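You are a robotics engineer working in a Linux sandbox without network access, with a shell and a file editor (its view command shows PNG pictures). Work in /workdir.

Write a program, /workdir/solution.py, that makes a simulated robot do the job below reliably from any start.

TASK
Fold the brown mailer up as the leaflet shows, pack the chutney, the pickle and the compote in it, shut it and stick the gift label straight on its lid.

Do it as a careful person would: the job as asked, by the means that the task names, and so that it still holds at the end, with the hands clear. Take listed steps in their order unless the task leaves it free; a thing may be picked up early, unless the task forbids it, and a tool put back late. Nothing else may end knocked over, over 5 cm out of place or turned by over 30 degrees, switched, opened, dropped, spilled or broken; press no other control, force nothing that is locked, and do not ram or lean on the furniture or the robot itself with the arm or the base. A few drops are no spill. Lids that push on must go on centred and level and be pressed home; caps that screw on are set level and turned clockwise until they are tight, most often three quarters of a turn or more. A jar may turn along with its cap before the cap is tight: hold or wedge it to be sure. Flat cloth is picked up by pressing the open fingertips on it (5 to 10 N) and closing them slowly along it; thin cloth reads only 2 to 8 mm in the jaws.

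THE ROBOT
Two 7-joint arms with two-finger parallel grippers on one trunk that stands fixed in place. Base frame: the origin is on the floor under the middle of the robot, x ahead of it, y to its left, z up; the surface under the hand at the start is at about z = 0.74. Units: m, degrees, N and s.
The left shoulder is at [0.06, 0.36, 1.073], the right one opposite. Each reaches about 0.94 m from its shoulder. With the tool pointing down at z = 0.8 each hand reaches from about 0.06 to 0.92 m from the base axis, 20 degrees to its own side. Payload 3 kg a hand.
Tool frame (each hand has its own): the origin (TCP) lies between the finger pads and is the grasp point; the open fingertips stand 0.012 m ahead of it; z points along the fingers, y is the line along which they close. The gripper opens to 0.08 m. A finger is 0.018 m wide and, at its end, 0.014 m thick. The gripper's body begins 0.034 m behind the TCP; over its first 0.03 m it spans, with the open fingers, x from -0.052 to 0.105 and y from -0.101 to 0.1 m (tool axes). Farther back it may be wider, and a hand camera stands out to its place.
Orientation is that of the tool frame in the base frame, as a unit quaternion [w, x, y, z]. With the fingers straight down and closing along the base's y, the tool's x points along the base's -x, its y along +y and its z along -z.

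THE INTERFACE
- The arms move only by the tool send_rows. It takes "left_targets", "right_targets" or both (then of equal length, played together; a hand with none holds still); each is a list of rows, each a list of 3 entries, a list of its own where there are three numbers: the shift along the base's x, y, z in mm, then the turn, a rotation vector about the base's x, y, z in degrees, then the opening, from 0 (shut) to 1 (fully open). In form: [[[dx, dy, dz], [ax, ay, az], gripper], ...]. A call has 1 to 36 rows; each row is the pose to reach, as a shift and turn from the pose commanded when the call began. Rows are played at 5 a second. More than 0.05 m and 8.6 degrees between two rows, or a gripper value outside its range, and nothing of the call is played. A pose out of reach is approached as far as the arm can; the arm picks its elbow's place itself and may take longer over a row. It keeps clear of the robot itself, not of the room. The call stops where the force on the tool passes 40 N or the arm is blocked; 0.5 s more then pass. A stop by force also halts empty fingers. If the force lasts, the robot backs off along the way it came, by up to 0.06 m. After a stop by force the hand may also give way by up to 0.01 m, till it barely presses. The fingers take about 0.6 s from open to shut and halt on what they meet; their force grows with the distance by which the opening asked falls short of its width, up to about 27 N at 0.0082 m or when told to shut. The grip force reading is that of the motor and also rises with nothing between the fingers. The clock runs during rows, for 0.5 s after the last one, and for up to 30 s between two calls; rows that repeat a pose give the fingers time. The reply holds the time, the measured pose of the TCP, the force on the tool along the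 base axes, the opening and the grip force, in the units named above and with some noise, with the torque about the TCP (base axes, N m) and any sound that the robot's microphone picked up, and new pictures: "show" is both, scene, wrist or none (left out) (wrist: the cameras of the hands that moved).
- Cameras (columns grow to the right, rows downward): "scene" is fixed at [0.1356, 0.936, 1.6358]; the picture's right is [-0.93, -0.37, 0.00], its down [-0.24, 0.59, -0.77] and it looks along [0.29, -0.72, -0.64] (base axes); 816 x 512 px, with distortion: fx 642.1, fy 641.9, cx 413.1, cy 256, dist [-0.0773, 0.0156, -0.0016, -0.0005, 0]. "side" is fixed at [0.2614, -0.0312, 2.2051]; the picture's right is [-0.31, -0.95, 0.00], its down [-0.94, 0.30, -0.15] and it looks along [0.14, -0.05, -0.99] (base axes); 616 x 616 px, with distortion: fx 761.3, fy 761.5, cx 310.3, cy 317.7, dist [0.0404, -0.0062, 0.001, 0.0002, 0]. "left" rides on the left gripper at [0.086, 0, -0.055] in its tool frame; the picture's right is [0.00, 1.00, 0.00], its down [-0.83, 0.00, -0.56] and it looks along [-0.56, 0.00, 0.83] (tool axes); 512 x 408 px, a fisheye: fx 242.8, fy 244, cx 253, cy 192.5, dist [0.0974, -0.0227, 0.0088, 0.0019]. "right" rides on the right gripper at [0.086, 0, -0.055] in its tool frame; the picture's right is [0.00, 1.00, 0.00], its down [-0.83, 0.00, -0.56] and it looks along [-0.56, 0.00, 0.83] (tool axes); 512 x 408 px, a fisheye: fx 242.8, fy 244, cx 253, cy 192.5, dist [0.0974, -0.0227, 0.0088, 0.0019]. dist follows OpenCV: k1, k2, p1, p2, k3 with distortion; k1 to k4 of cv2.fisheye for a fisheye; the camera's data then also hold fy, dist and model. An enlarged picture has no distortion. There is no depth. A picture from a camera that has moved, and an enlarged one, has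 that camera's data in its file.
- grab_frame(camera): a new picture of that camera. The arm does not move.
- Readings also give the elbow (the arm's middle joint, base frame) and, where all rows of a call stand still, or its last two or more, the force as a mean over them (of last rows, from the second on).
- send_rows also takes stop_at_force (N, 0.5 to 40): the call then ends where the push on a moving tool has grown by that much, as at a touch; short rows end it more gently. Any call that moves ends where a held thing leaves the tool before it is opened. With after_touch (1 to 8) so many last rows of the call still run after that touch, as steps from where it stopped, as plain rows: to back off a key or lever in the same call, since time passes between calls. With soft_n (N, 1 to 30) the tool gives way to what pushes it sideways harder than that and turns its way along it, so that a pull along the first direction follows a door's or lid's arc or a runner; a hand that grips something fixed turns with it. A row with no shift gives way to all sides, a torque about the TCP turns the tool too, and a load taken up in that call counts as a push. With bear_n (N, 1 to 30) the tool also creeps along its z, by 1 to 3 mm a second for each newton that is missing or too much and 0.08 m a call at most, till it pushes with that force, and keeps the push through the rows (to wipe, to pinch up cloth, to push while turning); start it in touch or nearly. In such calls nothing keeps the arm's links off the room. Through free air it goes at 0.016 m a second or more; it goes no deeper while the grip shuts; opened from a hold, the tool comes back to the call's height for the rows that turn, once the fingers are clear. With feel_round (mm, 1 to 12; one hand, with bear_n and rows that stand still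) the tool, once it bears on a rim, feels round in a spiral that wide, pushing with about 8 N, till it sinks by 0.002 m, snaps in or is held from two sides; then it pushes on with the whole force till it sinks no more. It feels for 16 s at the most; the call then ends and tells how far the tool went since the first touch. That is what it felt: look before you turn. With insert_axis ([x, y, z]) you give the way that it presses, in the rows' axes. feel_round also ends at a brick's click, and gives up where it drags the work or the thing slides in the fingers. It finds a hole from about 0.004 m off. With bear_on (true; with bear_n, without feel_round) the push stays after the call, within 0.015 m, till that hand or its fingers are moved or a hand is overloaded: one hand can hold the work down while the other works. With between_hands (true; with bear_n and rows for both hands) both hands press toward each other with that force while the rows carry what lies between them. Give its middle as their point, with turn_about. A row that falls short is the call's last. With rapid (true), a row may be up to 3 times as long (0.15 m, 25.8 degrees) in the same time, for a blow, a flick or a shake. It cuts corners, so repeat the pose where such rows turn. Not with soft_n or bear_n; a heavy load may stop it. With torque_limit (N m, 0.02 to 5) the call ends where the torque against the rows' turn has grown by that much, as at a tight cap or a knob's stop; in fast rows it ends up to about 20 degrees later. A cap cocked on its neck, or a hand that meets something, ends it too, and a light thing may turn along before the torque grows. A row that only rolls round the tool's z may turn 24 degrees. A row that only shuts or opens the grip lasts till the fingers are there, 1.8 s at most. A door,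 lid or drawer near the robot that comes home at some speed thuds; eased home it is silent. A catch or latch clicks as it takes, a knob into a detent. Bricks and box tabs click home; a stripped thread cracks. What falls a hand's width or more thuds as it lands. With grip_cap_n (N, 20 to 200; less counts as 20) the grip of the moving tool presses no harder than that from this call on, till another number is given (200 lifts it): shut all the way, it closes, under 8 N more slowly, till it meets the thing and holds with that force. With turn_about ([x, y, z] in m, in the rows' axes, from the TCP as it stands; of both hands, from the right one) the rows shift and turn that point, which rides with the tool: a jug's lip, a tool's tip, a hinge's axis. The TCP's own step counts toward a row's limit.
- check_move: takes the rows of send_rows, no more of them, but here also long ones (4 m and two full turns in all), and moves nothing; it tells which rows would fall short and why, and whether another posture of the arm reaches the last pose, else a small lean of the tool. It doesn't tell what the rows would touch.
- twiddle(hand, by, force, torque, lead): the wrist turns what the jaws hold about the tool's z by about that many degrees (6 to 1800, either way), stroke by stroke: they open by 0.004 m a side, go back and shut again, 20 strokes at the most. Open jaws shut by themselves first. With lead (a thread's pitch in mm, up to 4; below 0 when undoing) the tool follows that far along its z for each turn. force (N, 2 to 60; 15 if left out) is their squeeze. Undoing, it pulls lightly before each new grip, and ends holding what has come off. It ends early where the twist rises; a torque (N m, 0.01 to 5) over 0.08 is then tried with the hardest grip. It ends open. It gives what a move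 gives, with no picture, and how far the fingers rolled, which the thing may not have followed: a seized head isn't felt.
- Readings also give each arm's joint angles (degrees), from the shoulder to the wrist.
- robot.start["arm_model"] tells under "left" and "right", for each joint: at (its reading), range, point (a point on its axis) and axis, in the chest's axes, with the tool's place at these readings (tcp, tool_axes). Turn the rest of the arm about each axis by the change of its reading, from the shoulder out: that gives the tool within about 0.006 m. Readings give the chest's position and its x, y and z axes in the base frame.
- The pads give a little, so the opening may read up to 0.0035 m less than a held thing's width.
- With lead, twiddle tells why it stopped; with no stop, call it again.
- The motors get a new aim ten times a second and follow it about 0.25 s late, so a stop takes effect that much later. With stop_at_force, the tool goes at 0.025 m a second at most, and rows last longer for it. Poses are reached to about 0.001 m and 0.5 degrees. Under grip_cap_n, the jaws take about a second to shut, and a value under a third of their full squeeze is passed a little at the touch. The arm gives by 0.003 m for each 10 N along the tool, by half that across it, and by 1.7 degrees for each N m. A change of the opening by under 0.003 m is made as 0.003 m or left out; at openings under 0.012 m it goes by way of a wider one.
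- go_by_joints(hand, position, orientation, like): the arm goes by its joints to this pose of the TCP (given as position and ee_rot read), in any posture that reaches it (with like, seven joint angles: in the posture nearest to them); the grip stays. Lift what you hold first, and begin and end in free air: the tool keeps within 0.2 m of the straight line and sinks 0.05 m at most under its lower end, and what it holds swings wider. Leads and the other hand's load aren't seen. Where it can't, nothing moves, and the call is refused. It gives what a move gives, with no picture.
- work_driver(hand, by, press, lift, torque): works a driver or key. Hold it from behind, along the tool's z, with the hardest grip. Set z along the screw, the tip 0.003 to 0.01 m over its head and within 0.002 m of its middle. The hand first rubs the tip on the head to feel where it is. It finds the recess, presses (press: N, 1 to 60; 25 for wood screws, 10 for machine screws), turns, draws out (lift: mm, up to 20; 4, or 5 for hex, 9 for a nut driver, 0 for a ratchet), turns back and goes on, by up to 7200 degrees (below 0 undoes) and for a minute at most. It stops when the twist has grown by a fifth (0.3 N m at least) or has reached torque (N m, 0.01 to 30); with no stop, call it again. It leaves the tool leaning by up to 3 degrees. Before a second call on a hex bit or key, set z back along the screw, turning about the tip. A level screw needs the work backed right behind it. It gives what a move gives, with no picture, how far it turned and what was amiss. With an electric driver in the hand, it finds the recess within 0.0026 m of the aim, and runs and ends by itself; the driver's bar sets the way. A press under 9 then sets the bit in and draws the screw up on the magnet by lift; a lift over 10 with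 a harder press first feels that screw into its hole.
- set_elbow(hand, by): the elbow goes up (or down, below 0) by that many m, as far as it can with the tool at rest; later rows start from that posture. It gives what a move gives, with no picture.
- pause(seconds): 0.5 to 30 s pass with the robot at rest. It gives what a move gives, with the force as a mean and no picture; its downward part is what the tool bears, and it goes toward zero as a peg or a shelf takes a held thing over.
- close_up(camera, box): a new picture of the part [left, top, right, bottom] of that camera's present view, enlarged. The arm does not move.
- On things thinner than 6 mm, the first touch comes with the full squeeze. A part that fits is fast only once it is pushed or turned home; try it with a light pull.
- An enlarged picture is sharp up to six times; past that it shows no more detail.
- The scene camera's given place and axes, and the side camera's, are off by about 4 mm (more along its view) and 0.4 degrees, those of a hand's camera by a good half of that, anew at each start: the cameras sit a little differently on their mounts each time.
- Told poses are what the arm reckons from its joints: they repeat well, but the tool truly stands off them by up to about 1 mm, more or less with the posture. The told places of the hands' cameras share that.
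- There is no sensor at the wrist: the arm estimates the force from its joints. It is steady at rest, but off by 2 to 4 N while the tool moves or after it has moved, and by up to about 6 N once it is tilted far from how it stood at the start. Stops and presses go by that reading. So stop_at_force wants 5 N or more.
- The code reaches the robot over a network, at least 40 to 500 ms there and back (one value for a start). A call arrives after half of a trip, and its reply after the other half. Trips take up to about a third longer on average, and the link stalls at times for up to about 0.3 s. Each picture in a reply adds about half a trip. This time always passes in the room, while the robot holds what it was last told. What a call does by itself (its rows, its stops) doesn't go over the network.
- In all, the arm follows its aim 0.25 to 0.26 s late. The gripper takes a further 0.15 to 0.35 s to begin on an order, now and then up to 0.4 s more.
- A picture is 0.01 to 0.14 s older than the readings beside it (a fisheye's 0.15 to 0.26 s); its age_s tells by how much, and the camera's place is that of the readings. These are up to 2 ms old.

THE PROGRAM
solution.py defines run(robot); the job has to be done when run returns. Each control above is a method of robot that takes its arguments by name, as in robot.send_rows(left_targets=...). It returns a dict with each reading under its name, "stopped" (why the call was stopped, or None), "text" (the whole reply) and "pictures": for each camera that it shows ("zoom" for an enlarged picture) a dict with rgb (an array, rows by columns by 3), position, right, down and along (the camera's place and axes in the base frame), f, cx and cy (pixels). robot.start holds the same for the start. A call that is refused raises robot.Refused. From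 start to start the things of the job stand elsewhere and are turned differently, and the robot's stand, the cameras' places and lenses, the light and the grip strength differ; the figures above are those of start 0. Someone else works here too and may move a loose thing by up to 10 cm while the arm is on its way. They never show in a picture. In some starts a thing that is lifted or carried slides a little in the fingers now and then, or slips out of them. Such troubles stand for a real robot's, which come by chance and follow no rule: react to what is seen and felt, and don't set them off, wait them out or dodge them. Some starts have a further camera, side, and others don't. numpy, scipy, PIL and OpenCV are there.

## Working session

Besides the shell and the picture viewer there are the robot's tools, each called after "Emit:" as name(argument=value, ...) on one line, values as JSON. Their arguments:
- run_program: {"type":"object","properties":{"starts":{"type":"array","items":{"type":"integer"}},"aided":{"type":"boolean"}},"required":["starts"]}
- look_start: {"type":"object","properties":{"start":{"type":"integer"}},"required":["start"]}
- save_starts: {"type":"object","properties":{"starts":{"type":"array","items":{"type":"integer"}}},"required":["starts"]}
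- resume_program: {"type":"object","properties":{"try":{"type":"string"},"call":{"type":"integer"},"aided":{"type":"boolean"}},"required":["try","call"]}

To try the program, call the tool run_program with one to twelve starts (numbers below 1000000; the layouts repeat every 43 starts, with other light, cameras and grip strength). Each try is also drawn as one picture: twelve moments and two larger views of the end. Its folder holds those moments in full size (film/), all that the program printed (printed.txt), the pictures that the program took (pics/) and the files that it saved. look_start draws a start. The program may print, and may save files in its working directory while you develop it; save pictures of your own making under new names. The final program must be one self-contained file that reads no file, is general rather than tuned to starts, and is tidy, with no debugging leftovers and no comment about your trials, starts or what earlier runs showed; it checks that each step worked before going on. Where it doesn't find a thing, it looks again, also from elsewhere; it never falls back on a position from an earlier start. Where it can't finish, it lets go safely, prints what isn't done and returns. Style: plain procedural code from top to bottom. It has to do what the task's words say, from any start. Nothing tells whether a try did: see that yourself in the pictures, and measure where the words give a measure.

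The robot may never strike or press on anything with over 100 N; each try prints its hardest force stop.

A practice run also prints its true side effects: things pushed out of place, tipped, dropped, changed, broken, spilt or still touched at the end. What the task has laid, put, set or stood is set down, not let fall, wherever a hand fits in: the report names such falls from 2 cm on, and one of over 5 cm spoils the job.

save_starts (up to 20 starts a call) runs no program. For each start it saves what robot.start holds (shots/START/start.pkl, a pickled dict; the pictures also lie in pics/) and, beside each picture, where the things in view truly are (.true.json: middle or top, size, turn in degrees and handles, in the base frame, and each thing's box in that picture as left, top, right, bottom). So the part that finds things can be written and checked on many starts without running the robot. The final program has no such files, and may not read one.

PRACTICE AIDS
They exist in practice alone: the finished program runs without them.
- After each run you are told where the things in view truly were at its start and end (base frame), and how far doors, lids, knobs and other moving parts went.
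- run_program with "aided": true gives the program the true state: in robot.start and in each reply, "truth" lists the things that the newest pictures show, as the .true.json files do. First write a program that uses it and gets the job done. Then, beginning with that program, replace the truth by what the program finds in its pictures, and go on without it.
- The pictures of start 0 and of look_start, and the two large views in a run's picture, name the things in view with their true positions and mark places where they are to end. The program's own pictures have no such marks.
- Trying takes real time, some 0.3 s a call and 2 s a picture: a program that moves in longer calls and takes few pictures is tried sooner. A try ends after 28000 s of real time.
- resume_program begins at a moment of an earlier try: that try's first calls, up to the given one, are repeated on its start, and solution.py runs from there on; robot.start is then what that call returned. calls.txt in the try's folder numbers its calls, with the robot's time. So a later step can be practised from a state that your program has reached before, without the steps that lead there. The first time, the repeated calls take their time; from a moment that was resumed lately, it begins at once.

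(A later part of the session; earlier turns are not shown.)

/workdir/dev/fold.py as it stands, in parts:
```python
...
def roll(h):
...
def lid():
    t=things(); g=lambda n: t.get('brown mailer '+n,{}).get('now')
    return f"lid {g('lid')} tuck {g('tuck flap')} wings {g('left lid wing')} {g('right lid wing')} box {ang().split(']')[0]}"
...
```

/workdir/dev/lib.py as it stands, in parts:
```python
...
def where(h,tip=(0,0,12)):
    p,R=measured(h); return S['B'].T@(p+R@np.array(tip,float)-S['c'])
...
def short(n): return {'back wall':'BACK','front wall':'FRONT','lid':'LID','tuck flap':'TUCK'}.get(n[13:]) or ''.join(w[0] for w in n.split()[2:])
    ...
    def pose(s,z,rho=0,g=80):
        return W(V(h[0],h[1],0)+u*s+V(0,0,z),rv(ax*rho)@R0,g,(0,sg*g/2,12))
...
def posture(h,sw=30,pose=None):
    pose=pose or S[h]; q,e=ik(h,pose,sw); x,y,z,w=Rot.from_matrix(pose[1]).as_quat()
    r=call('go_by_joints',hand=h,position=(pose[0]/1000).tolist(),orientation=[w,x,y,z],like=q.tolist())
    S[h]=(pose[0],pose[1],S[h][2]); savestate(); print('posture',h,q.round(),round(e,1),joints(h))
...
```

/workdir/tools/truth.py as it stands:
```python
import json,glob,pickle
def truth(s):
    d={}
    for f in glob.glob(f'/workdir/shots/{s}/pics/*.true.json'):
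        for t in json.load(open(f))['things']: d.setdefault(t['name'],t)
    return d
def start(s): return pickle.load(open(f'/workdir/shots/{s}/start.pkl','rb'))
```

```bash
mkdir -p /workdir/src; cd /workdir/src; cat > p0_base.py <<'E'
"""Fold the mailer, pack three jars in it, shut it and stick the gift label on its lid.

Lengths are in mm and angles in degrees. The box frame has its origin on the table under the
middle of the mailer's base, with x toward the lid and y to the left. A hand's pose is a
tuple (TCP position, rotation matrix, opening) in the robot's base frame.
"""
import cv2
import numpy as np
from scipy.optimize import least_squares
from scipy.spatial.transform import Rotation

TABLE = 740.0
HANDS = ('left', 'right')
SIDE = {'left': 1, 'right': -1}
OTHER = {'left': 'right', 'right': 'left'}
DOWN = np.diag([-1.0, 1.0, -1.0])  # fingers down, closing along y, camera on the robot's side
S = {}  # what the program knows: last readings, commanded poses, the mailer's place and folds


# ---------------------------------------------------------------- geometry

def vec(*values):
    return np.array(values, float)


def sin(angle):
    return np.sin(np.radians(angle))


def cos(angle):
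    return np.cos(np.radians(angle))


def along(angle):
    return vec(cos(angle), sin(angle))


def turn(rotation_vector):
    return cv2.Rodrigues(np.radians(np.array(rotation_vector, float)))[0]


def rx(angle):
    return turn((angle, 0, 0))


def ry(angle):
    return turn((0, angle, 0))


def rz(angle):
    return turn((0, 0, angle))


def turn_between(first, second):
    return np.degrees(Rotation.from_matrix(second @ first.T).as_rotvec())


def to_world(points, place=None):
    x, y, yaw = S['place'] if place is None else place
    return np.array(points, float) @ rz(yaw).T + (x, y, TABLE)


def to_box(points, place=None):
    x, y, yaw = S['place'] if place is None else place
    return (np.array(points, float) - (x, y, TABLE)) @ rz(yaw)


def pose_at(point, rotation=DOWN, opening=0, tip=(0, 0, 12)):
    """The pose that puts the tool's point `tip` on a point of the box frame."""
    rotation = rz(S['place'][2]) @ rotation
    return to_world(point) - rotation @ vec(*tip), rotation, opening


E
cat > p1_model.py <<'E'
# ---------------------------------------------------------------- the mailer's panels

def mirrored(half):
    return half + [(x, -y) for x, y in half[::-1]]


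def cut_panels():
    """Each panel of the flat blank: parent, a point on its crease, outward direction, outline."""
    panels = {
        'base': (None, (0, 0), (1, 0), mirrored([(-66.5, 108.5), (66.5, 108.5)])),
        'back': ('base', (66.5, 0), (1, 0), mirrored([(66.5, 104.5), (135.5, 104.5)])),
        'front': ('base', (-66.5, 0), (-1, 0),
                  mirrored([(-123.5, 0), (-127, 8.5), (-135.5, 12), (-135.5, 104.5), (-66.5, 104.5)])),
        'lid': ('back', (135.5, 0), (1, 0), mirrored([(135.5, 97), (265.5, 97)])),
        'tuck': ('lid', (265.5, 0), (1, 0),
                 mirrored([(265.5, 92), (307, 92), (317, 89.3), (324.3, 82), (327, 72)])),
    }
    ear = [(70.5, 105), (131, 105), (130.5, 142.5), (117, 167), (70.5, 167)]
    inner = [(63, 184.3), (60, 251), (47, 251), (47, 254), (22, 254), (22, 251)]
    wing = [(258.5, 97), (237, 156.5), (193, 156.5), (164.5, 138), (151.5, 126), (144.5, 116.5), (140, 106),
            (139, 97)]
    for hand, side in SIDE.items():
        for name, parent, crease, outline in (
                ('back ear', 'back', 105, ear),
                ('front ear', 'front', 105, [(-x, y) for x, y in ear]),
                ('outer', 'base', 108.5, [(67.5, 108.5), (67.5, 177.5), (-67.5, 177.5), (-67.5, 108.5)]),
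                ('ridge', hand + ' outer', 177.5, [(63, 177.5), (63, 184.3), (-63, 184.3), (-63, 177.5)]),
                ('inner', hand + ' ridge', 184.3, inner + [(-x, y) for x, y in inner[::-1]]),
                ('wing', 'lid', 97, wing)):
            panels[hand + ' ' + name] = (parent, (0, side * crease), (0, side),
                                         [(x, side * y) for x, y in outline])
    return panels


def outline_marks(panels):
    """Points every few mm round each panel: panel number, place and direction of the edge."""
    marks = []
    for number, panel in enumerate(panels.values()):
        corners = np.array(panel[3], float)
        for a, b in zip(corners, np.roll(corners, -1, 0)):
            length = np.linalg.norm(b - a)
            count = int(np.ceil(length / 4))
            marks += [(number, *(a + (b - a) * (i + 0.5) / count), *(b - a) / length) for i in range(count)]
    marks = np.array(marks)
    return marks[:, 0].astype(int), np.pad(marks[:, 1:3], ((0, 0), (0, 1))), np.pad(marks[:, 3:], ((0, 0), (0, 1)))


PANELS = cut_panels()
MARK_PANEL, MARK_POINT, MARK_DIRECTION = outline_marks(PANELS)


def panel_frames(folds):
    """Rotations and shifts that take each panel from the flat blank to its folded place."""
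    frames = {None: (np.eye(3), np.zeros(3))}
    for name, (parent, crease, outward, _) in PANELS.items():
        rotation, shift = frames[parent]
        bend = turn(vec(outward[1], -outward[0], 0) * folds[name])
        pivot = vec(*crease, 1.5)
        frames[name] = rotation @ bend, shift + rotation @ (pivot - bend @ pivot)
    return [np.array([frames[name][i] for name in PANELS]) for i in (0, 1)]


def folded(points, panel, place, folds):
    """Where points of the flat blank, each on the panel of that number, are in the world."""
    rotations, shifts = panel_frames(folds)
    return to_world(np.einsum('nij,nj->ni', rotations[panel], points) + shifts[panel], place)


E
cat > p2_vision.py <<'E'
# ---------------------------------------------------------------- seeing the mailer

def make_view(hand, picture):
    """A hand camera's picture with its pixels sorted into card (+1), table (-1) and the rest (0)."""
    rgb = picture['rgb'].astype(np.float32) + 4
    shell = rgb[385:400, 200:300].mean((0, 1))
    red, green, blue = np.log(cv2.GaussianBlur(rgb, (0, 0), 0.8) / shell).transpose(2, 0, 1)
    warmth, yellowness = red - blue, 2 * green - red - blue
    kind = ((warmth > 0.22) & (yellowness > 0)).astype(np.float32) - (warmth < -0.12)
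    return {'hand': hand, 'rgb': rgb, 'shell': shell, 'warmth': warmth, 'kind': kind, 'lens': picture,
            'at': np.array(picture['position']) * 1000,
            'axes': np.array([picture['right'], picture['down'], picture['along']]).T}


def pixels(view, points, mount=None):
    """Fisheye projection; `mount` is the camera's shift and turn off its told place."""
    mount = S['mount'][view['hand']] if mount is None else mount
    lens = view['lens']
    x, y, z = np.moveaxis(((points - view['at']) @ view['axes'] - mount[:3]) @ turn(mount[3:]), -1, 0)
    radius = np.hypot(x, y) + 1e-9
    angle = np.minimum(np.arctan2(radius, z), 1.7)
    scale = angle * np.polyval([*lens['dist'][::-1], 1], angle ** 2) / radius
    return np.stack([lens['cx'] + lens['f'] * x * scale, lens['cy'] + lens['fy'] * y * scale], -1)


def sample(image, places, outside=0):
    places = places.astype(np.float32)
    return cv2.remap(image, places[..., 0], places[..., 1], cv2.INTER_LINEAR, borderValue=(outside,) * 3)


def fill_panels(shape, outlines):
    """Mask of the panels, given the projected marks of one or more of their faces."""
    mask = np.zeros(shape, np.uint8)
    for outline in outlines:
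        for number in range(len(PANELS)):
            cv2.fillPoly(mask, [np.round(outline[MARK_PANEL == number] * 16).astype(np.int32)], 1, shift=4)
    return mask


def model_mask(view, place, folds):
    faces = [pixels(view, folded(MARK_POINT + (0, 0, z), MARK_PANEL, place, folds)) for z in (0, 1.5, 3)]
    return fill_panels(view['kind'].shape, faces), faces


def find_edges(view, place, folds, reach):
    """Match the model's silhouette with card-to-table edges within `reach` pixels of it.

    Gives the blank's points, their panels, the edge normals, the pixels found, and how many
    silhouette points lay in clear view.
    """
    mask, (lower, middle, upper) = model_mask(view, place, folds)
    ahead = pixels(view, folded(MARK_POINT + MARK_DIRECTION + (0, 0, 1.5), MARK_PANEL, place, folds)) - middle
    normal = ahead[:, ::-1] * (1, -1) / (np.linalg.norm(ahead, axis=1, keepdims=True) + 1e-9)
    normal = np.vstack([normal, -normal])
    mark = np.tile(np.arange(len(middle)), 2)
    on_top = ((upper - lower)[mark] * normal).sum(1) > 0
    start = np.where(on_top[:, None], upper[mark], lower[mark])

    def profile(image, offsets, outside=0):
        return sample(image, start[:, None] + normal[:, None] * offsets[..., None], outside)

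    free = profile(mask.astype(np.float32), vec(2, 3.5, 5), 1).max(1) < 0.3
    mark, on_top, start, normal = mark[free], on_top[free], start[free], normal[free]
    if len(mark) == 0:
        return np.zeros((0, 3)), mark, normal, start, 0
    offsets = np.arange(-reach, reach + 0.1, 0.5)
    inside, outside = (profile(view['kind'], offsets + d) for d in (-2.5, 2.5))
    drop = profile(view['warmth'], offsets - 1) - profile(view['warmth'], offsets + 1)
    score = np.where((inside > 0.7) & (outside < -0.7), drop * (1 - 0.3 * abs(offsets) / reach), 0)
    rough = offsets[score.argmax(1)]
    # The table's share of each pixel, which the card's shading doesn't change, gives the edge finely.
    colours = profile(view['rgb'], rough[:, None] + np.arange(-3.75, 4, 0.5), 1)
    red, blue = colours[..., 0], colours[..., 2]
    table = blue - red * (blue[:, :3].sum(1) / red[:, :3].sum(1))[:, None]
    share = table[:, 3:-3] / np.maximum(table[:, -3:].mean(1, keepdims=True), 1)
    found = start + normal * (rough + 2.5 - 0.5 * share.clip(-0.2, 1.2).sum(1))[:, None]
    good = score.max(1) > 0.12
    in_view = (abs(profile(view['kind'], vec(-3, 3))) > 0.7).all(1)
    points = MARK_POINT[mark] + np.outer(on_top, (0, 0, 3))
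    return points[good], MARK_PANEL[mark][good], normal[good], found[good], in_view.sum()


def fit_mailer(views, slack, calibrate=False):
    """Fit the mailer's place, the folds named in `slack` (name: spread) and maybe the camera mounts.

    Gives the place, the folds, the mounts, the number of edge points that agree and their share.
    """
    names = list(slack)
    first = np.r_[S['place'], [S['folds'][name] for name in names], np.zeros(12 * calibrate)]
    spread = np.r_[20, 20, 8, list(slack.values()), ([2.5] * 3 + [0.3] * 3) * 2 * calibrate]

    def unpack(values):
        mounts = dict(zip(HANDS, values[-12:].reshape(2, 6))) if calibrate else S['mount']
        return values[:3], {**S['folds'], **dict(zip(names, values[3:]))}, mounts

    def misses(values):
        place, folds, mounts = unpack(values)
        return np.concatenate([((pixels(view, folded(points, panel, place, folds), mounts[view['hand']]) - found)
                                * normal).sum(1) for view, (points, panel, normal, found, _) in zip(views, edges)])

    values = first.copy()
    for reach in (12, 7, 4, 3):
        place, folds, S['mount'] = unpack(values.copy())
        edges = [find_edges(view, place, folds, reach) for view in views]
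        for softness in (reach / 2, reach / 4, reach / 5):
            miss = misses(values)
            slope = np.array([misses(values + step) - miss for step in np.eye(len(values)) * 0.01]).T / 0.01
            weight = 0.3 / (1 + (miss / softness) ** 2) ** 2
            values = values - np.linalg.solve(slope.T * weight @ slope + np.diag(spread ** -2.0),
                                              slope.T @ (weight * miss) + (values - first) / spread ** 2)
    agree = (abs(misses(values)) < 1.5).sum()
    return (*unpack(values), agree, agree / max(sum(edge[4] for edge in edges), 1))


def plan_grid(centre, half, cell):
    """World points of a square grid on the table; rows run along x and columns along y."""
    steps = np.arange(-half, half + 1e-6, cell)
    x, y = np.meshgrid(centre[0] + steps, centre[1] + steps, indexing='ij')
    return np.stack([x, y, np.full_like(x, TABLE)], -1)


def search_mailer(views, reach, swing):
    """The place within `reach` mm and `swing` degrees where the mailer's shadow on the table fits best."""
    cell, half = 4, 440
    x, y, yaw = S['place']
    grid = plan_grid((x, y), half + reach, cell)
    seen = [sample(view['kind'], pixels(view, grid)) for view in views]
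    best = (-np.inf,)
    for trial in yaw + np.arange(-swing, swing + 1, 3):
        marks = folded(MARK_POINT, MARK_PANEL, (x, y, trial), S['folds'])
        score = 0
        for view, image in zip(views, seen):
            height = view['at'][2] - TABLE
            stretch = height / np.maximum(view['at'][2] - marks[:, 2:], 0.3 * height)
            shadow = view['at'][:2] + (marks - view['at'])[:, :2] * stretch - (x, y)
            mask = fill_panels((2 * half // cell + 1,) * 2, [(shadow[:, ::-1] + half) / cell]).astype(np.float32)
            score = score + cv2.matchTemplate(image, mask - cv2.blur(mask, (11, 11)), cv2.TM_CCORR)
        row, column = np.unravel_index(score.argmax(), score.shape)
        best = max(best, (score.max(), x + row * cell - reach, y + column * cell - reach, trial))
    return vec(*best[1:])


E
cat > /workdir/tools/v1.py <<'E'
import sys,time; sys.path.insert(0,'/workdir/tools')
from truth import truth,start
for f in ('p0_base','p1_model','p2_vision'): exec(open(f'/workdir/src/{f}.py').read())
np.set_printoptions(precision=1,suppress=True,linewidth=200)
for s in range(int(sys.argv[1]),int(sys.argv[2])):
    st=start(s); t=truth(s)['brown mailer']; S['mount']={h:np.zeros(6) for h in HANDS}; S['folds']=dict.fromkeys(PANELS,0.); S['place']=vec(500,0,0)
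    vs=[make_view(h,st['pictures'][h]) for h in HANDS]; t0=time.time()
    S['place']=search_mailer(vs,300,60); t1=time.time(); T=vec(t['centre'][0]*1000,t['centre'][1]*1000,(t['yaw']+90+90)%180-90)
    c=S['place']-T; p,f,m,n,sh=fit_mailer(vs,{},True)
    print(s,c,p-T,n,round(sh,2),m['left'],m['right'],'%.1f %.1f'%(t1-t0,time.time()-t1))
E
cd /workdir; python3 tools/v1.py 0 43
```

```text
0 [ 1.  0. -1.] [ 3.7 -0.5 -0.2] 571 1.0 [-2.1  0.9 -0.5 -0.1 -0.1 -0.1] [ 2.2  0.4 -1.4 -0.1  0.2  0.2] 0.4 0.2
1 [ 3. -2.  0.] [ 0.3  1.1 -0.3] 593 1.02 [ 1.2  0.2  0.3 -0.1  0.3  0.2] [-1.2  0.3 -1.  -0.1 -0.1 -0.1] 0.4 0.2
2 [-1.  3. -1.] [-2.5 -1.3  0.3] 792 1.02 [-0.7 -1.5 -1.4  0.2  0.1  0.2] [ 0.7 -0.2  4.  -0.1 -0.2  0. ] 0.4 0.2
3 [ 2. -1. -1.] [ 0.6 -0.7 -0.1] 651 0.99 [ 0.1  0.7 -2.1 -0.  -0.   0. ] [-0.1 -1.2  2.8 -0.1 -0.   0. ] 0.4 0.2
4 [-1. -2.  0.] [-0.4 -0.4  0.5] 629 1.04 [-1.4  2.1 -2.7 -0.2 -0.1  0. ] [ 1.4 -0.4  0.2 -0.1  0.2 -0.1] 0.4 0.2
5 [ 0. -9.  2.] [-2.9 -2.7  0.6] 632 1.01 [-2.1 -1.8  0.9  0.1 -0.1  0. ] [ 2.   0.1  1.6 -0.1 -0.   0.1] 0.4 0.2
6 [-1. -1. -1.] [-1.  -2.1 -0.4] 623 0.98 [-0.4 -0.5  0.8 -0.1  0.   0. ] [ 0.4  0.1 -0.2  0.1 -0.2 -0.1] 0.4 0.2
7 [ 1. -6.  0.] [ 0.9 -2.  -0.1] 566 0.99 [-0.8  1.1  0.5 -0.1  0.3  0.2] [ 0.8 -0.4 -1.4 -0.1  0.1 -0. ] 0.5 0.2
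8 [ 1. -1.  0.] [ 2.1 -1.8 -0.4] 658 1.0 [-1.3  0.2 -2.2  0.1 -0.1 -0.1] [ 1.3  1.3 -0.  -0.1 -0.1  0.2] 0.4 0.2
9 [-1. -2.  0.] [-0.4 -0.5 -0.6] 454 0.99 [-0.7  0.5 -0.3  0.   0.1  0.2] [ 0.7 -0.1 -0.3 -0.1  0.  -0.1] 0.5 0.2
10 [ 4. -2.  1.] [-0.3 -0.2  0.1] 558 0.99 [-1.5 -0.7 -1.   0.  -0.3  0.2] [ 1.4  0.6  1.2  0.   0.2 -0.1] 0.4 0.2
11 [-2.  1.  0.] [-1.1 -0.6  0.6] 617 0.99 [-0.8  1.8 -0.1 -0.1  0.  -0.2] [ 0.8  0.2 -2.9 -0.1  0.1  0. ] 0.4 0.2
12 [-1.  2.  0.] [-1.1  0.4  0.3] 612 1.0 [-2.   0.  -2.5 -0.1 -0.1  0. ] [ 2.1  0.1  2.3 -0.1 -0.   0.1] 0.4 0.2
13 [ 1. -4.  1.] [-0.6 -0.2 -0.2] 536 1.02 [-1.1  0.4  0.3  0.  -0.  -0. ] [ 1.  -1.3  1.2  0.1  0.1 -0. ] 0.4 0.1
14 [-1. -3.  0.] [ 1.2 -1.2 -0.3] 864 1.01 [ 0.5  1.1 -1.  -0.2  0.3  0. ] [-0.6  0.9 -2.  -0.1  0.   0.2] 0.4 0.2
15 [ 6. -1.  1.] [ 2.5 -0.3 -0.2] 765 1.02 [-0.6  0.5 -1.2  0.  -0.2  0. ] [ 0.5  1.7 -2.  -0.2  0.1 -0. ] 0.4 0.2
16 [-2. -7.  2.] [-0.3 -2.8  0.5] 509 1.0 [-1.3  1.3 -0.2 -0.   0.  -0.1] [ 1.3 -0.3 -1.3 -0.1 -0.  -0. ] 0.3 0.2
17 [ 2. -1. -1.] [-2.2 -0.5  0.1] 624 1.0 [ 1.5 -0.4  0.9  0.   0.2  0.2] [-1.5 -1.9  2.6  0.1 -0.1 -0.1] 0.4 0.2
18 [-2. -1.  0.] [-3.9 -1.9 -0.2] 759 1.02 [-2.7  0.   0.  -0.1 -0.2  0. ] [ 2.8 -0.6  0.9 -0.2  0.1 -0. ] 0.4 0.2
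19 [ 0. -6.  1.] [ 1.1 -1.8 -0. ] 780 1.03 [ 0.5  0.3 -2.3 -0.1 -0.   0.1] [-0.5  2.  -1.2 -0.   0.  -0. ] 0.4 0.2
20 [-4. -1.  1.] [-3.7  0.4  0.2] 520 0.99 [-1.3  0.8 -1.3 -0.2 -0.2 -0.1] [ 1.2 -0.8  1.3  0.   0.   0.1] 0.4 0.2
21 [ 4. -3.  1.] [-0.2  1.3  0.4] 653 0.99 [-0.6 -1.6  2.7  0.1  0.2  0.3] [ 0.5 -0.3  0.2  0.1 -0.  -0.1] 0.4 0.2
22 [ 3.  5. -1.] [ 0.3 -0.6  0.2] 536 1.02 [-0.  -0.3 -0.7  0.1  0.   0.1] [ 0.1 -0.1  1.4  0.  -0.2 -0.1] 0.4 0.1
23 [-2.  0. -1.] [-1.7 -1.6  0.2] 495 1.01 [-1.9 -1.9  0.5  0.3  0.1  0.2] [ 2.   1.3  0.3 -0.1  0.   0.1] 0.4 0.2
24 [ 0.  0. -1.] [ 2.6 -0.9  0.1] 548 1.01 [-0.5  0.4 -1.9  0.  -0.1 -0.1] [ 0.5  2.8 -3.  -0.3 -0.   0.1] 0.4 0.2
25 [ 0. -1.  1.] [-0.6 -0.4  0.1] 441 0.98 [-2.   0.3  0.   0.1 -0.1  0.1] [ 2.  -3.   3.9  0.1  0.  -0.1] 0.4 0.2
26 [3. 0. 1.] [ 0.9 -0.9  0.2] 622 1.0 [-1.5  0.5 -0.4 -0.1 -0.1 -0.1] [ 1.5 -1.9  2.4  0.  -0.2 -0.1] 0.4 0.2
27 [ 1. -2.  0.] [-1.1  0.7  0.2] 701 1.0 [-1.   1.  -0.4 -0.1 -0.   0.1] [ 0.9  0.1 -1.2 -0.1  0.1 -0.1] 0.4 0.2
28 [ 0.  0. -1.] [-2.  -1.7  0.3] 647 1.01 [-1.7 -2.3 -1.5  0.2 -0.1  0.1] [ 1.7  0.5  4.2 -0.2 -0.1  0.1] 0.4 0.2
29 [ 2. -7.  1.] [-1.8 -1.3 -0.5] 761 1.01 [-0.5 -0.4  0.4  0.1  0.1  0.1] [ 0.4  1.3 -1.7 -0.1  0.  -0. ] 0.4 0.2
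30 [-5.  5. -1.] [-3.4 -1.9  0.3] 583 1.01 [-1.7  0.9 -0.4 -0.2 -0.1 -0.2] [ 1.8 -2.7  3.1 -0.1 -0.3 -0.1] 0.4 0.2
31 [-5.  0.  1.] [-1.3  0.7  0.4] 502 1.01 [-1.5  2.  -2.3 -0.2 -0.2 -0.3] [ 1.5  0.1 -0.8 -0.  -0.1  0.1] 0.4 0.2
32 [ 1. -1. -1.] [ 0.9  0.8 -0.2] 651 1.03 [-0.3 -0.4  0.5  0.   0.1  0.3] [ 0.3  0.7 -1.  -0.   0.1 -0.1] 0.4 0.2
33 [ 4. -6.  0.] [ 0.7 -3.2 -0.3] 558 0.99 [-0.6 -1.  -0.7  0.  -0.1  0.2] [ 0.5  0.5  1.5  0.1 -0.  -0.1] 0.4 0.2
34 [ 1. -3.  1.] [ 1.9 -2.1  0.2] 565 1.01 [-1.4 -0.2 -1.8 -0.1  0.  -0. ] [ 1.3  0.8  0.9 -0.1 -0.2  0.1] 0.4 0.2
35 [ 2. -3.  0.] [-0.9 -1.6 -0.5] 716 1.02 [-0.2  1.   0.5 -0.1  0.1  0.1] [ 0.2 -1.6  0.6  0.2 -0.  -0.1] 0.4 0.2
36 [2. 0. 1.] [-0.2  0.   0.5] 574 1.02 [-0.8  1.2 -0.8 -0.1 -0.1  0. ] [ 0.8  0.1 -1.  -0.   0.1 -0.1] 0.4 0.2
37 [-1. -6.  0.] [-0.6 -2.5 -0.1] 382 0.99 [-2.5  0.3  3.   0.1  0.2 -0.1] [ 2.4 -1.5 -1.2  0.1  0.1 -0. ] 0.4 0.2
38 [-1. -3.  0.] [-3.1 -1.   0.2] 533 1.03 [-1.1  1.6  0.4 -0.1 -0.   0.1] [ 1.1 -1.9  0.2  0.   0.2 -0.2] 0.4 0.2
39 [-3.  0. -1.] [-1.4  0.1 -0.3] 513 1.01 [-0.9  0.7  1.  -0.   0.1  0. ] [ 0.9 -0.6 -1.1  0.1  0.2  0. ] 0.4 0.2
40 [ 0. -1.  1.] [-1.6  1.3 -0.1] 568 1.01 [-2.2  0.5 -1.8  0.1  0.   0. ] [ 2.2  0.4  0.5 -0.2  0.   0.2] 0.4 0.2
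41 [ 1. -1. -1.] [ 0.7 -2.  -0.6] 801 1.01 [ 0.8  0.5 -0.6 -0.2  0.1 -0. ] [-0.7  0.7 -1.1 -0.   0.   0.1] 0.4 0.2
42 [-4.  1. -1.] [-3.4 -0.3  0.3] 689 0.99 [-1.5  0.5  0.3 -0.1 -0.  -0. ] [ 1.6 -1.9  1.7  0.1  0.   0. ] 0.4 0.2
```

```bash
cd /workdir/src; cat > p3_robot.py <<'E'
# ---------------------------------------------------------------- moving the arms

def command(name, **arguments):
    reply = getattr(S['robot'], name)(**arguments)
    if 'left_position' in reply:
        S['last'] = reply
    return reply


def measured(hand):
    w, x, y, z = S['last'][hand + '_ee_rot']
    return np.array(S['last'][hand + '_position']) * 1000, Rotation.from_quat([x, y, z, w]).as_matrix()


def adopt_measured(hand):
    S[hand] = (*measured(hand), S[hand][2])


def force(hand):
    return np.array(S['last'][hand + '_contact_force']) @ rz(S['place'][2])


def gap(hand):
    return S['last'][hand + '_opening'] * 1000


def tip_of(hand, tip=(0, 0, 12)):
    position, rotation = measured(hand)
    return to_box(position + rotation @ vec(*tip))


def shifted(pose, shift=(0, 0, 0), opening=None):
    """The pose moved along the box's axes, maybe with another opening."""
    return pose[0] + rz(S['place'][2]) @ vec(*shift), pose[1], pose[2] if opening is None else opening


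def blend(first, second, part):
    return (first[0] + (second[0] - first[0]) * part, turn(turn_between(first[1], second[1]) * part) @ first[1],
            first[2] + (second[2] - first[2]) * part)


def move_both(paths, speed=150, dwell=0, **options):
    """Play equally long lists of poses, one list a hand. True unless the robot stopped or fell short."""
    rows = {hand: [] for hand in paths}
    for legs in zip(*(zip([S[hand]] + path, path) for hand, path in paths.items())):
        seconds = max(max(np.linalg.norm(b[0] - a[0]) / speed, np.linalg.norm(turn_between(a[1], b[1])) / 40)
                      for a, b in legs)
        count = max(int(np.ceil(seconds * 5)), 1)
        for hand, (a, b) in zip(paths, legs):
            rows[hand] += [blend(a, b, (i + 1) / count) for i in range(count)]
    rows = {hand: poses + poses[-1:] * dwell for hand, poses in rows.items()}
    S['heard'] = ''
    for first in range(0, max(map(len, rows.values())), 36):
        chunk = {hand: poses[first:first + 36] for hand, poses in rows.items()}
        reply = command('send_rows', **options, **{
            hand + '_targets': [[(position - S[hand][0]).tolist(), turn_between(S[hand][1], rotation).tolist(),
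                                 float(np.clip(opening / 80, 0, 1))] for position, rotation, opening in poses]
            for hand, poses in chunk.items()})
        lines = reply['text'].split('\n')
        S['heard'] += ' '.join(line for line in lines if line.startswith('heard'))
        S.update({hand: poses[-1] for hand, poses in chunk.items()})
        # A stop takes the measured pose as the commanded one for both hands, a shortfall for that hand.
        halted = [hand for hand in HANDS
                  if reply['stopped'] or any(line.startswith(hand) and 'out of reach' in line for line in lines)]
        for hand in halted:
            adopt_measured(hand)
        if halted:
            return False
    return True


def move(hand, *poses, **options):
    return move_both({hand: list(poses)}, **options)


def rise(hand, height=90):
    return move(hand, shifted(S[hand], (0, 0, height)))


def set_jaws(hand, opening, dwell=3):
    return move(hand, shifted(S[hand], opening=opening), dwell=dwell)


def arm_chain(hand, angles):
    """The TCP's position and rotation, and a point on each joint's axis, for these joint angles."""
    model = S['arm_model'][hand]
    rotation, shift = np.array(S['last']['chest axes']).T, np.array(S['last']['chest position']) * 1000
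    joints = []
    for axis, point, change in zip(model['axis'], np.array(model['point']) * 1000, np.array(angles) - model['at']):
        joints.append(rotation @ point + shift)
        bend = turn(np.array(axis) * change)
        rotation, shift = rotation @ bend, shift + rotation @ (point - bend @ point)
    return rotation @ np.array(model['tcp']) * 1000 + shift, rotation @ np.array(model['tool_axes']).T, joints


def swivel(hand, joints):
    """How far the elbow is swung outward from the upright plane through shoulder and wrist."""
    line, elbow = joints[5] - joints[1], joints[3] - joints[1]
    level = np.cross((0, 0, 1), line)
    upward = np.cross(line, level) / np.linalg.norm(line)
    return SIDE[hand] * np.degrees(np.arctan2(elbow @ level, elbow @ upward))


def go_by_joints(hand, pose, elbow=30):
    """Go to a pose in free air, in the posture whose elbow is swung outward by `elbow`."""
    low, high = np.array(S['arm_model'][hand]['range']).T

    def misses(angles):
        position, rotation, joints = arm_chain(hand, angles)
        return np.r_[position - pose[0], 3 * turn_between(pose[1], rotation), 0.2 * (swivel(hand, joints) - elbow)]

    postures = [least_squares(misses, vec(0, 25, -10 * SIDE[hand], 130, 0, 25, roll), bounds=(low + 3, high - 3),
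                              max_nfev=60) for roll in (-135, -45, 45)]
    x, y, z, w = Rotation.from_matrix(pose[1]).as_quat()
    command('go_by_joints', hand=hand, position=(pose[0] / 1000).tolist(), orientation=[w, x, y, z],
            like=min(postures, key=lambda posture: round(posture.cost, 2)).x.tolist())
    S[hand] = (pose[0], pose[1], S[hand][2])


def look(*hands):
    """Fresh views from the hands' cameras, taken once the arms are at rest."""
    command('pause', seconds=0.5)
    return [make_view(hand, command('grab_frame', camera=hand)['pictures'][hand]) for hand in hands]


def start_up(robot):
    S.update(robot=robot, last=robot.start, arm_model=robot.start['arm_model'], place=vec(500, 0, 0),
             folds=dict.fromkeys(PANELS, 0.0), mount={hand: np.zeros(6) for hand in HANDS})
    for hand in HANDS:
        S[hand] = (*measured(hand), gap(hand))


E
cat > dbg.py <<'E'

# ================================================================ DEV ONLY
import pickle, json, glob, time as _time
np.set_printoptions(precision=1, suppress=True, linewidth=220)
D={'n':0,'truth':{}}
_command=command
def command(name,**k):
    r=_command(name,**k); D['n']+=1
    if 'truth' in r:
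        t=r['truth']; t=t['things'] if isinstance(t,dict) else t; D['truth']={x['name']:x for x in t}
    if name in('send_rows','go_by_joints','pause'):
        for l in r['text'].split('\n'):
            if l.startswith('heard'): print('  SOUND',D['n'],l)
            if 'out of reach' in l: print('  SHORT',D['n'],l[:160])
        if r['stopped']: print('  STOP',D['n'],r['stopped'][:100])
    return r
_make_view=make_view
def make_view(hand,picture):
    v=_make_view(hand,picture); v['n']=D['n']
    pickle.dump({'hand':hand,'pic':picture,'truth':D['truth'],'S':{k:S[k] for k in('place','folds','mount')}},open(f"view{D['n']:03d}{hand[0]}.pkl",'wb'))
    return v
TN={'back':'back wall','front':'front wall','lid':'lid','tuck':'tuck flap'}
for _h in HANDS: TN.update({_h+' back ear':_h+' back ear',_h+' front ear':_h+' front ear',_h+' outer':_h+' outer wall',_h+' ridge':_h+' wall top',_h+' inner':_h+' inner wall',_h+' wing':_h+' lid wing'})
def tfolds(): return {k:D['truth']['brown mailer '+n]['now'] for k,n in TN.items() if 'brown mailer '+n in D['truth']}
def tplace():
    t=D['truth']; A=[];B=[]
    piv={'':(0,0),' back wall':(66.5,0),' front wall':(-66.5,0),' left outer wall':(0,108.4),' right outer wall':(0,-108.4)}
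    flat={' lid':(135.4,0),' tuck flap':(265.2,0),' left wall top':(0,177.4),' right wall top':(0,-177.4),' left inner wall':(0,184.2),' right inner wall':(0,-184.2),' left back ear':(101.7,105),' right back ear':(101.7,-105),' left front ear':(-101.7,105),' right front ear':(-101.7,-105),' left lid wing':(198.7,97),' right lid wing':(198.7,-97)}
    for n,p in {**piv,**flat}.items():
        x=t.get('brown mailer'+n)
        if x is None: continue
        q=x.get('pivot',x['centre'])
        if n in flat and q[2]>0.7425: continue
        A.append(p); B.append(np.array(q[:2])*1000)
    m=t.get('brown mailer')
    if len(A)<2 and not m: return None
    A=np.array(A,float); B=np.array(B); a=A-A.mean(0); b=B-B.mean(0); sn=(a[:,0]*b[:,1]-a[:,1]*b[:,0]).sum(); cs=(a*b).sum()
    if m: sn+=3000*sin(m['yaw']+90); cs+=3000*cos(m['yaw']+90)
    yaw=np.degrees(np.arctan2(sn,cs))
    return np.r_[B.mean(0)-rz(yaw)[:2,:2]@A.mean(0),yaw]
def ab(n): return ''.join(w[0] for w in n.split()) if ' ' in n else n[0].upper()
def elbows(): return [round(swivel(h,arm_chain(h,S['last'][h+'_joint angles'])[2])) for h in HANDS]
def note(tag,*more):
    tp=tplace(); tf=tfolds()
    fs=' '.join(f"{ab(k)}={v:.0f}"+(f"/{tf[k]:.0f}" if k in tf and abs(tf[k]-v)>1.5 else '') for k,v in S['folds'].items() if (abs(v)>1.5 and abs(v-90.5)>2.5) or abs(tf.get(k,v)-v)>2.5)
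    print(f"[{D['n']} {S['last']['time_s']:.0f}s] {tag}",*more,'|',S['place'] if tp is None else S['place']-tp,fs,'| F',force('left').round(),force('right').round(),'sw',elbows())
E
cat > x_survey.py <<'E'
def run(robot):
    start_up(robot); views=[]
    for x,y,tilt in ((430,260,15),(570,280,0)):
        move_both({h:[(vec(x,SIDE[h]*y,1080),ry(tilt)@DOWN,80)] for h in HANDS},speed=220); views+=look(*HANDS)
    S['place']=search_mailer(views,300,60); note('coarse')
    x,y,_=S['place']
    for dx,dy,z,yaw in ((20,170,1020,90),(20,160,880,90),(0,160,880,0)):
        move_both({h:[(vec(max(x+dx,420),y+SIDE[h]*dy,z),rz(-SIDE[h]*yaw)@DOWN,80)] for h in HANDS},speed=220)
        print([measured(h)[0]-S[h][0] for h in HANDS]); views+=look(*HANDS); print([measured(h)[0]-S[h][0] for h in HANDS])
    S['place'],_,S['mount'],n,share=fit_mailer(views,{},True); note('cal',n,share,S['mount'])
    h='left'; R=rz(-90)@DOWN
    move('right',(vec(450,-400,1000),DOWN,80))
    for press,d in ((12,(0,-15,0)),(20,(-15,0,0)),(20,(0,0,-6))):
        move(h,pose_at((40,0,60),R,80),pose_at((40,0,8),R,80)); f0=force(h)[2]
        move(h,pose_at((40,0,3-press/3),R,80),speed=30,dwell=2); note('pressed',force(h)[2]-f0)
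        old=S['place'].copy(); S['place']=old+d
        move(h,pose_at((40,0,3-press/3),R,80),speed=50); note('dragged')
        rise(h,120); S['place']=fit_mailer(look(h),{})[0]; note('moved',S['place']-old)
E
cat > /workdir/mk.sh <<'E'
#!/bin/bash
# mk.sh [x_name]: dev build (with dbg);  mk.sh final: the clean program
cd /workdir/src
if [ "$1" = final ]; then cat p[0-9]*.py > ../solution.py; else cat p[0-9]*.py dbg.py ${1:+$1.py} > ../solution.py; fi
python3 -m py_compile ../solution.py && wc -l ../solution.py
E
cd /workdir
./mk.sh x_survey
```

```text
479 ../solution.py
```

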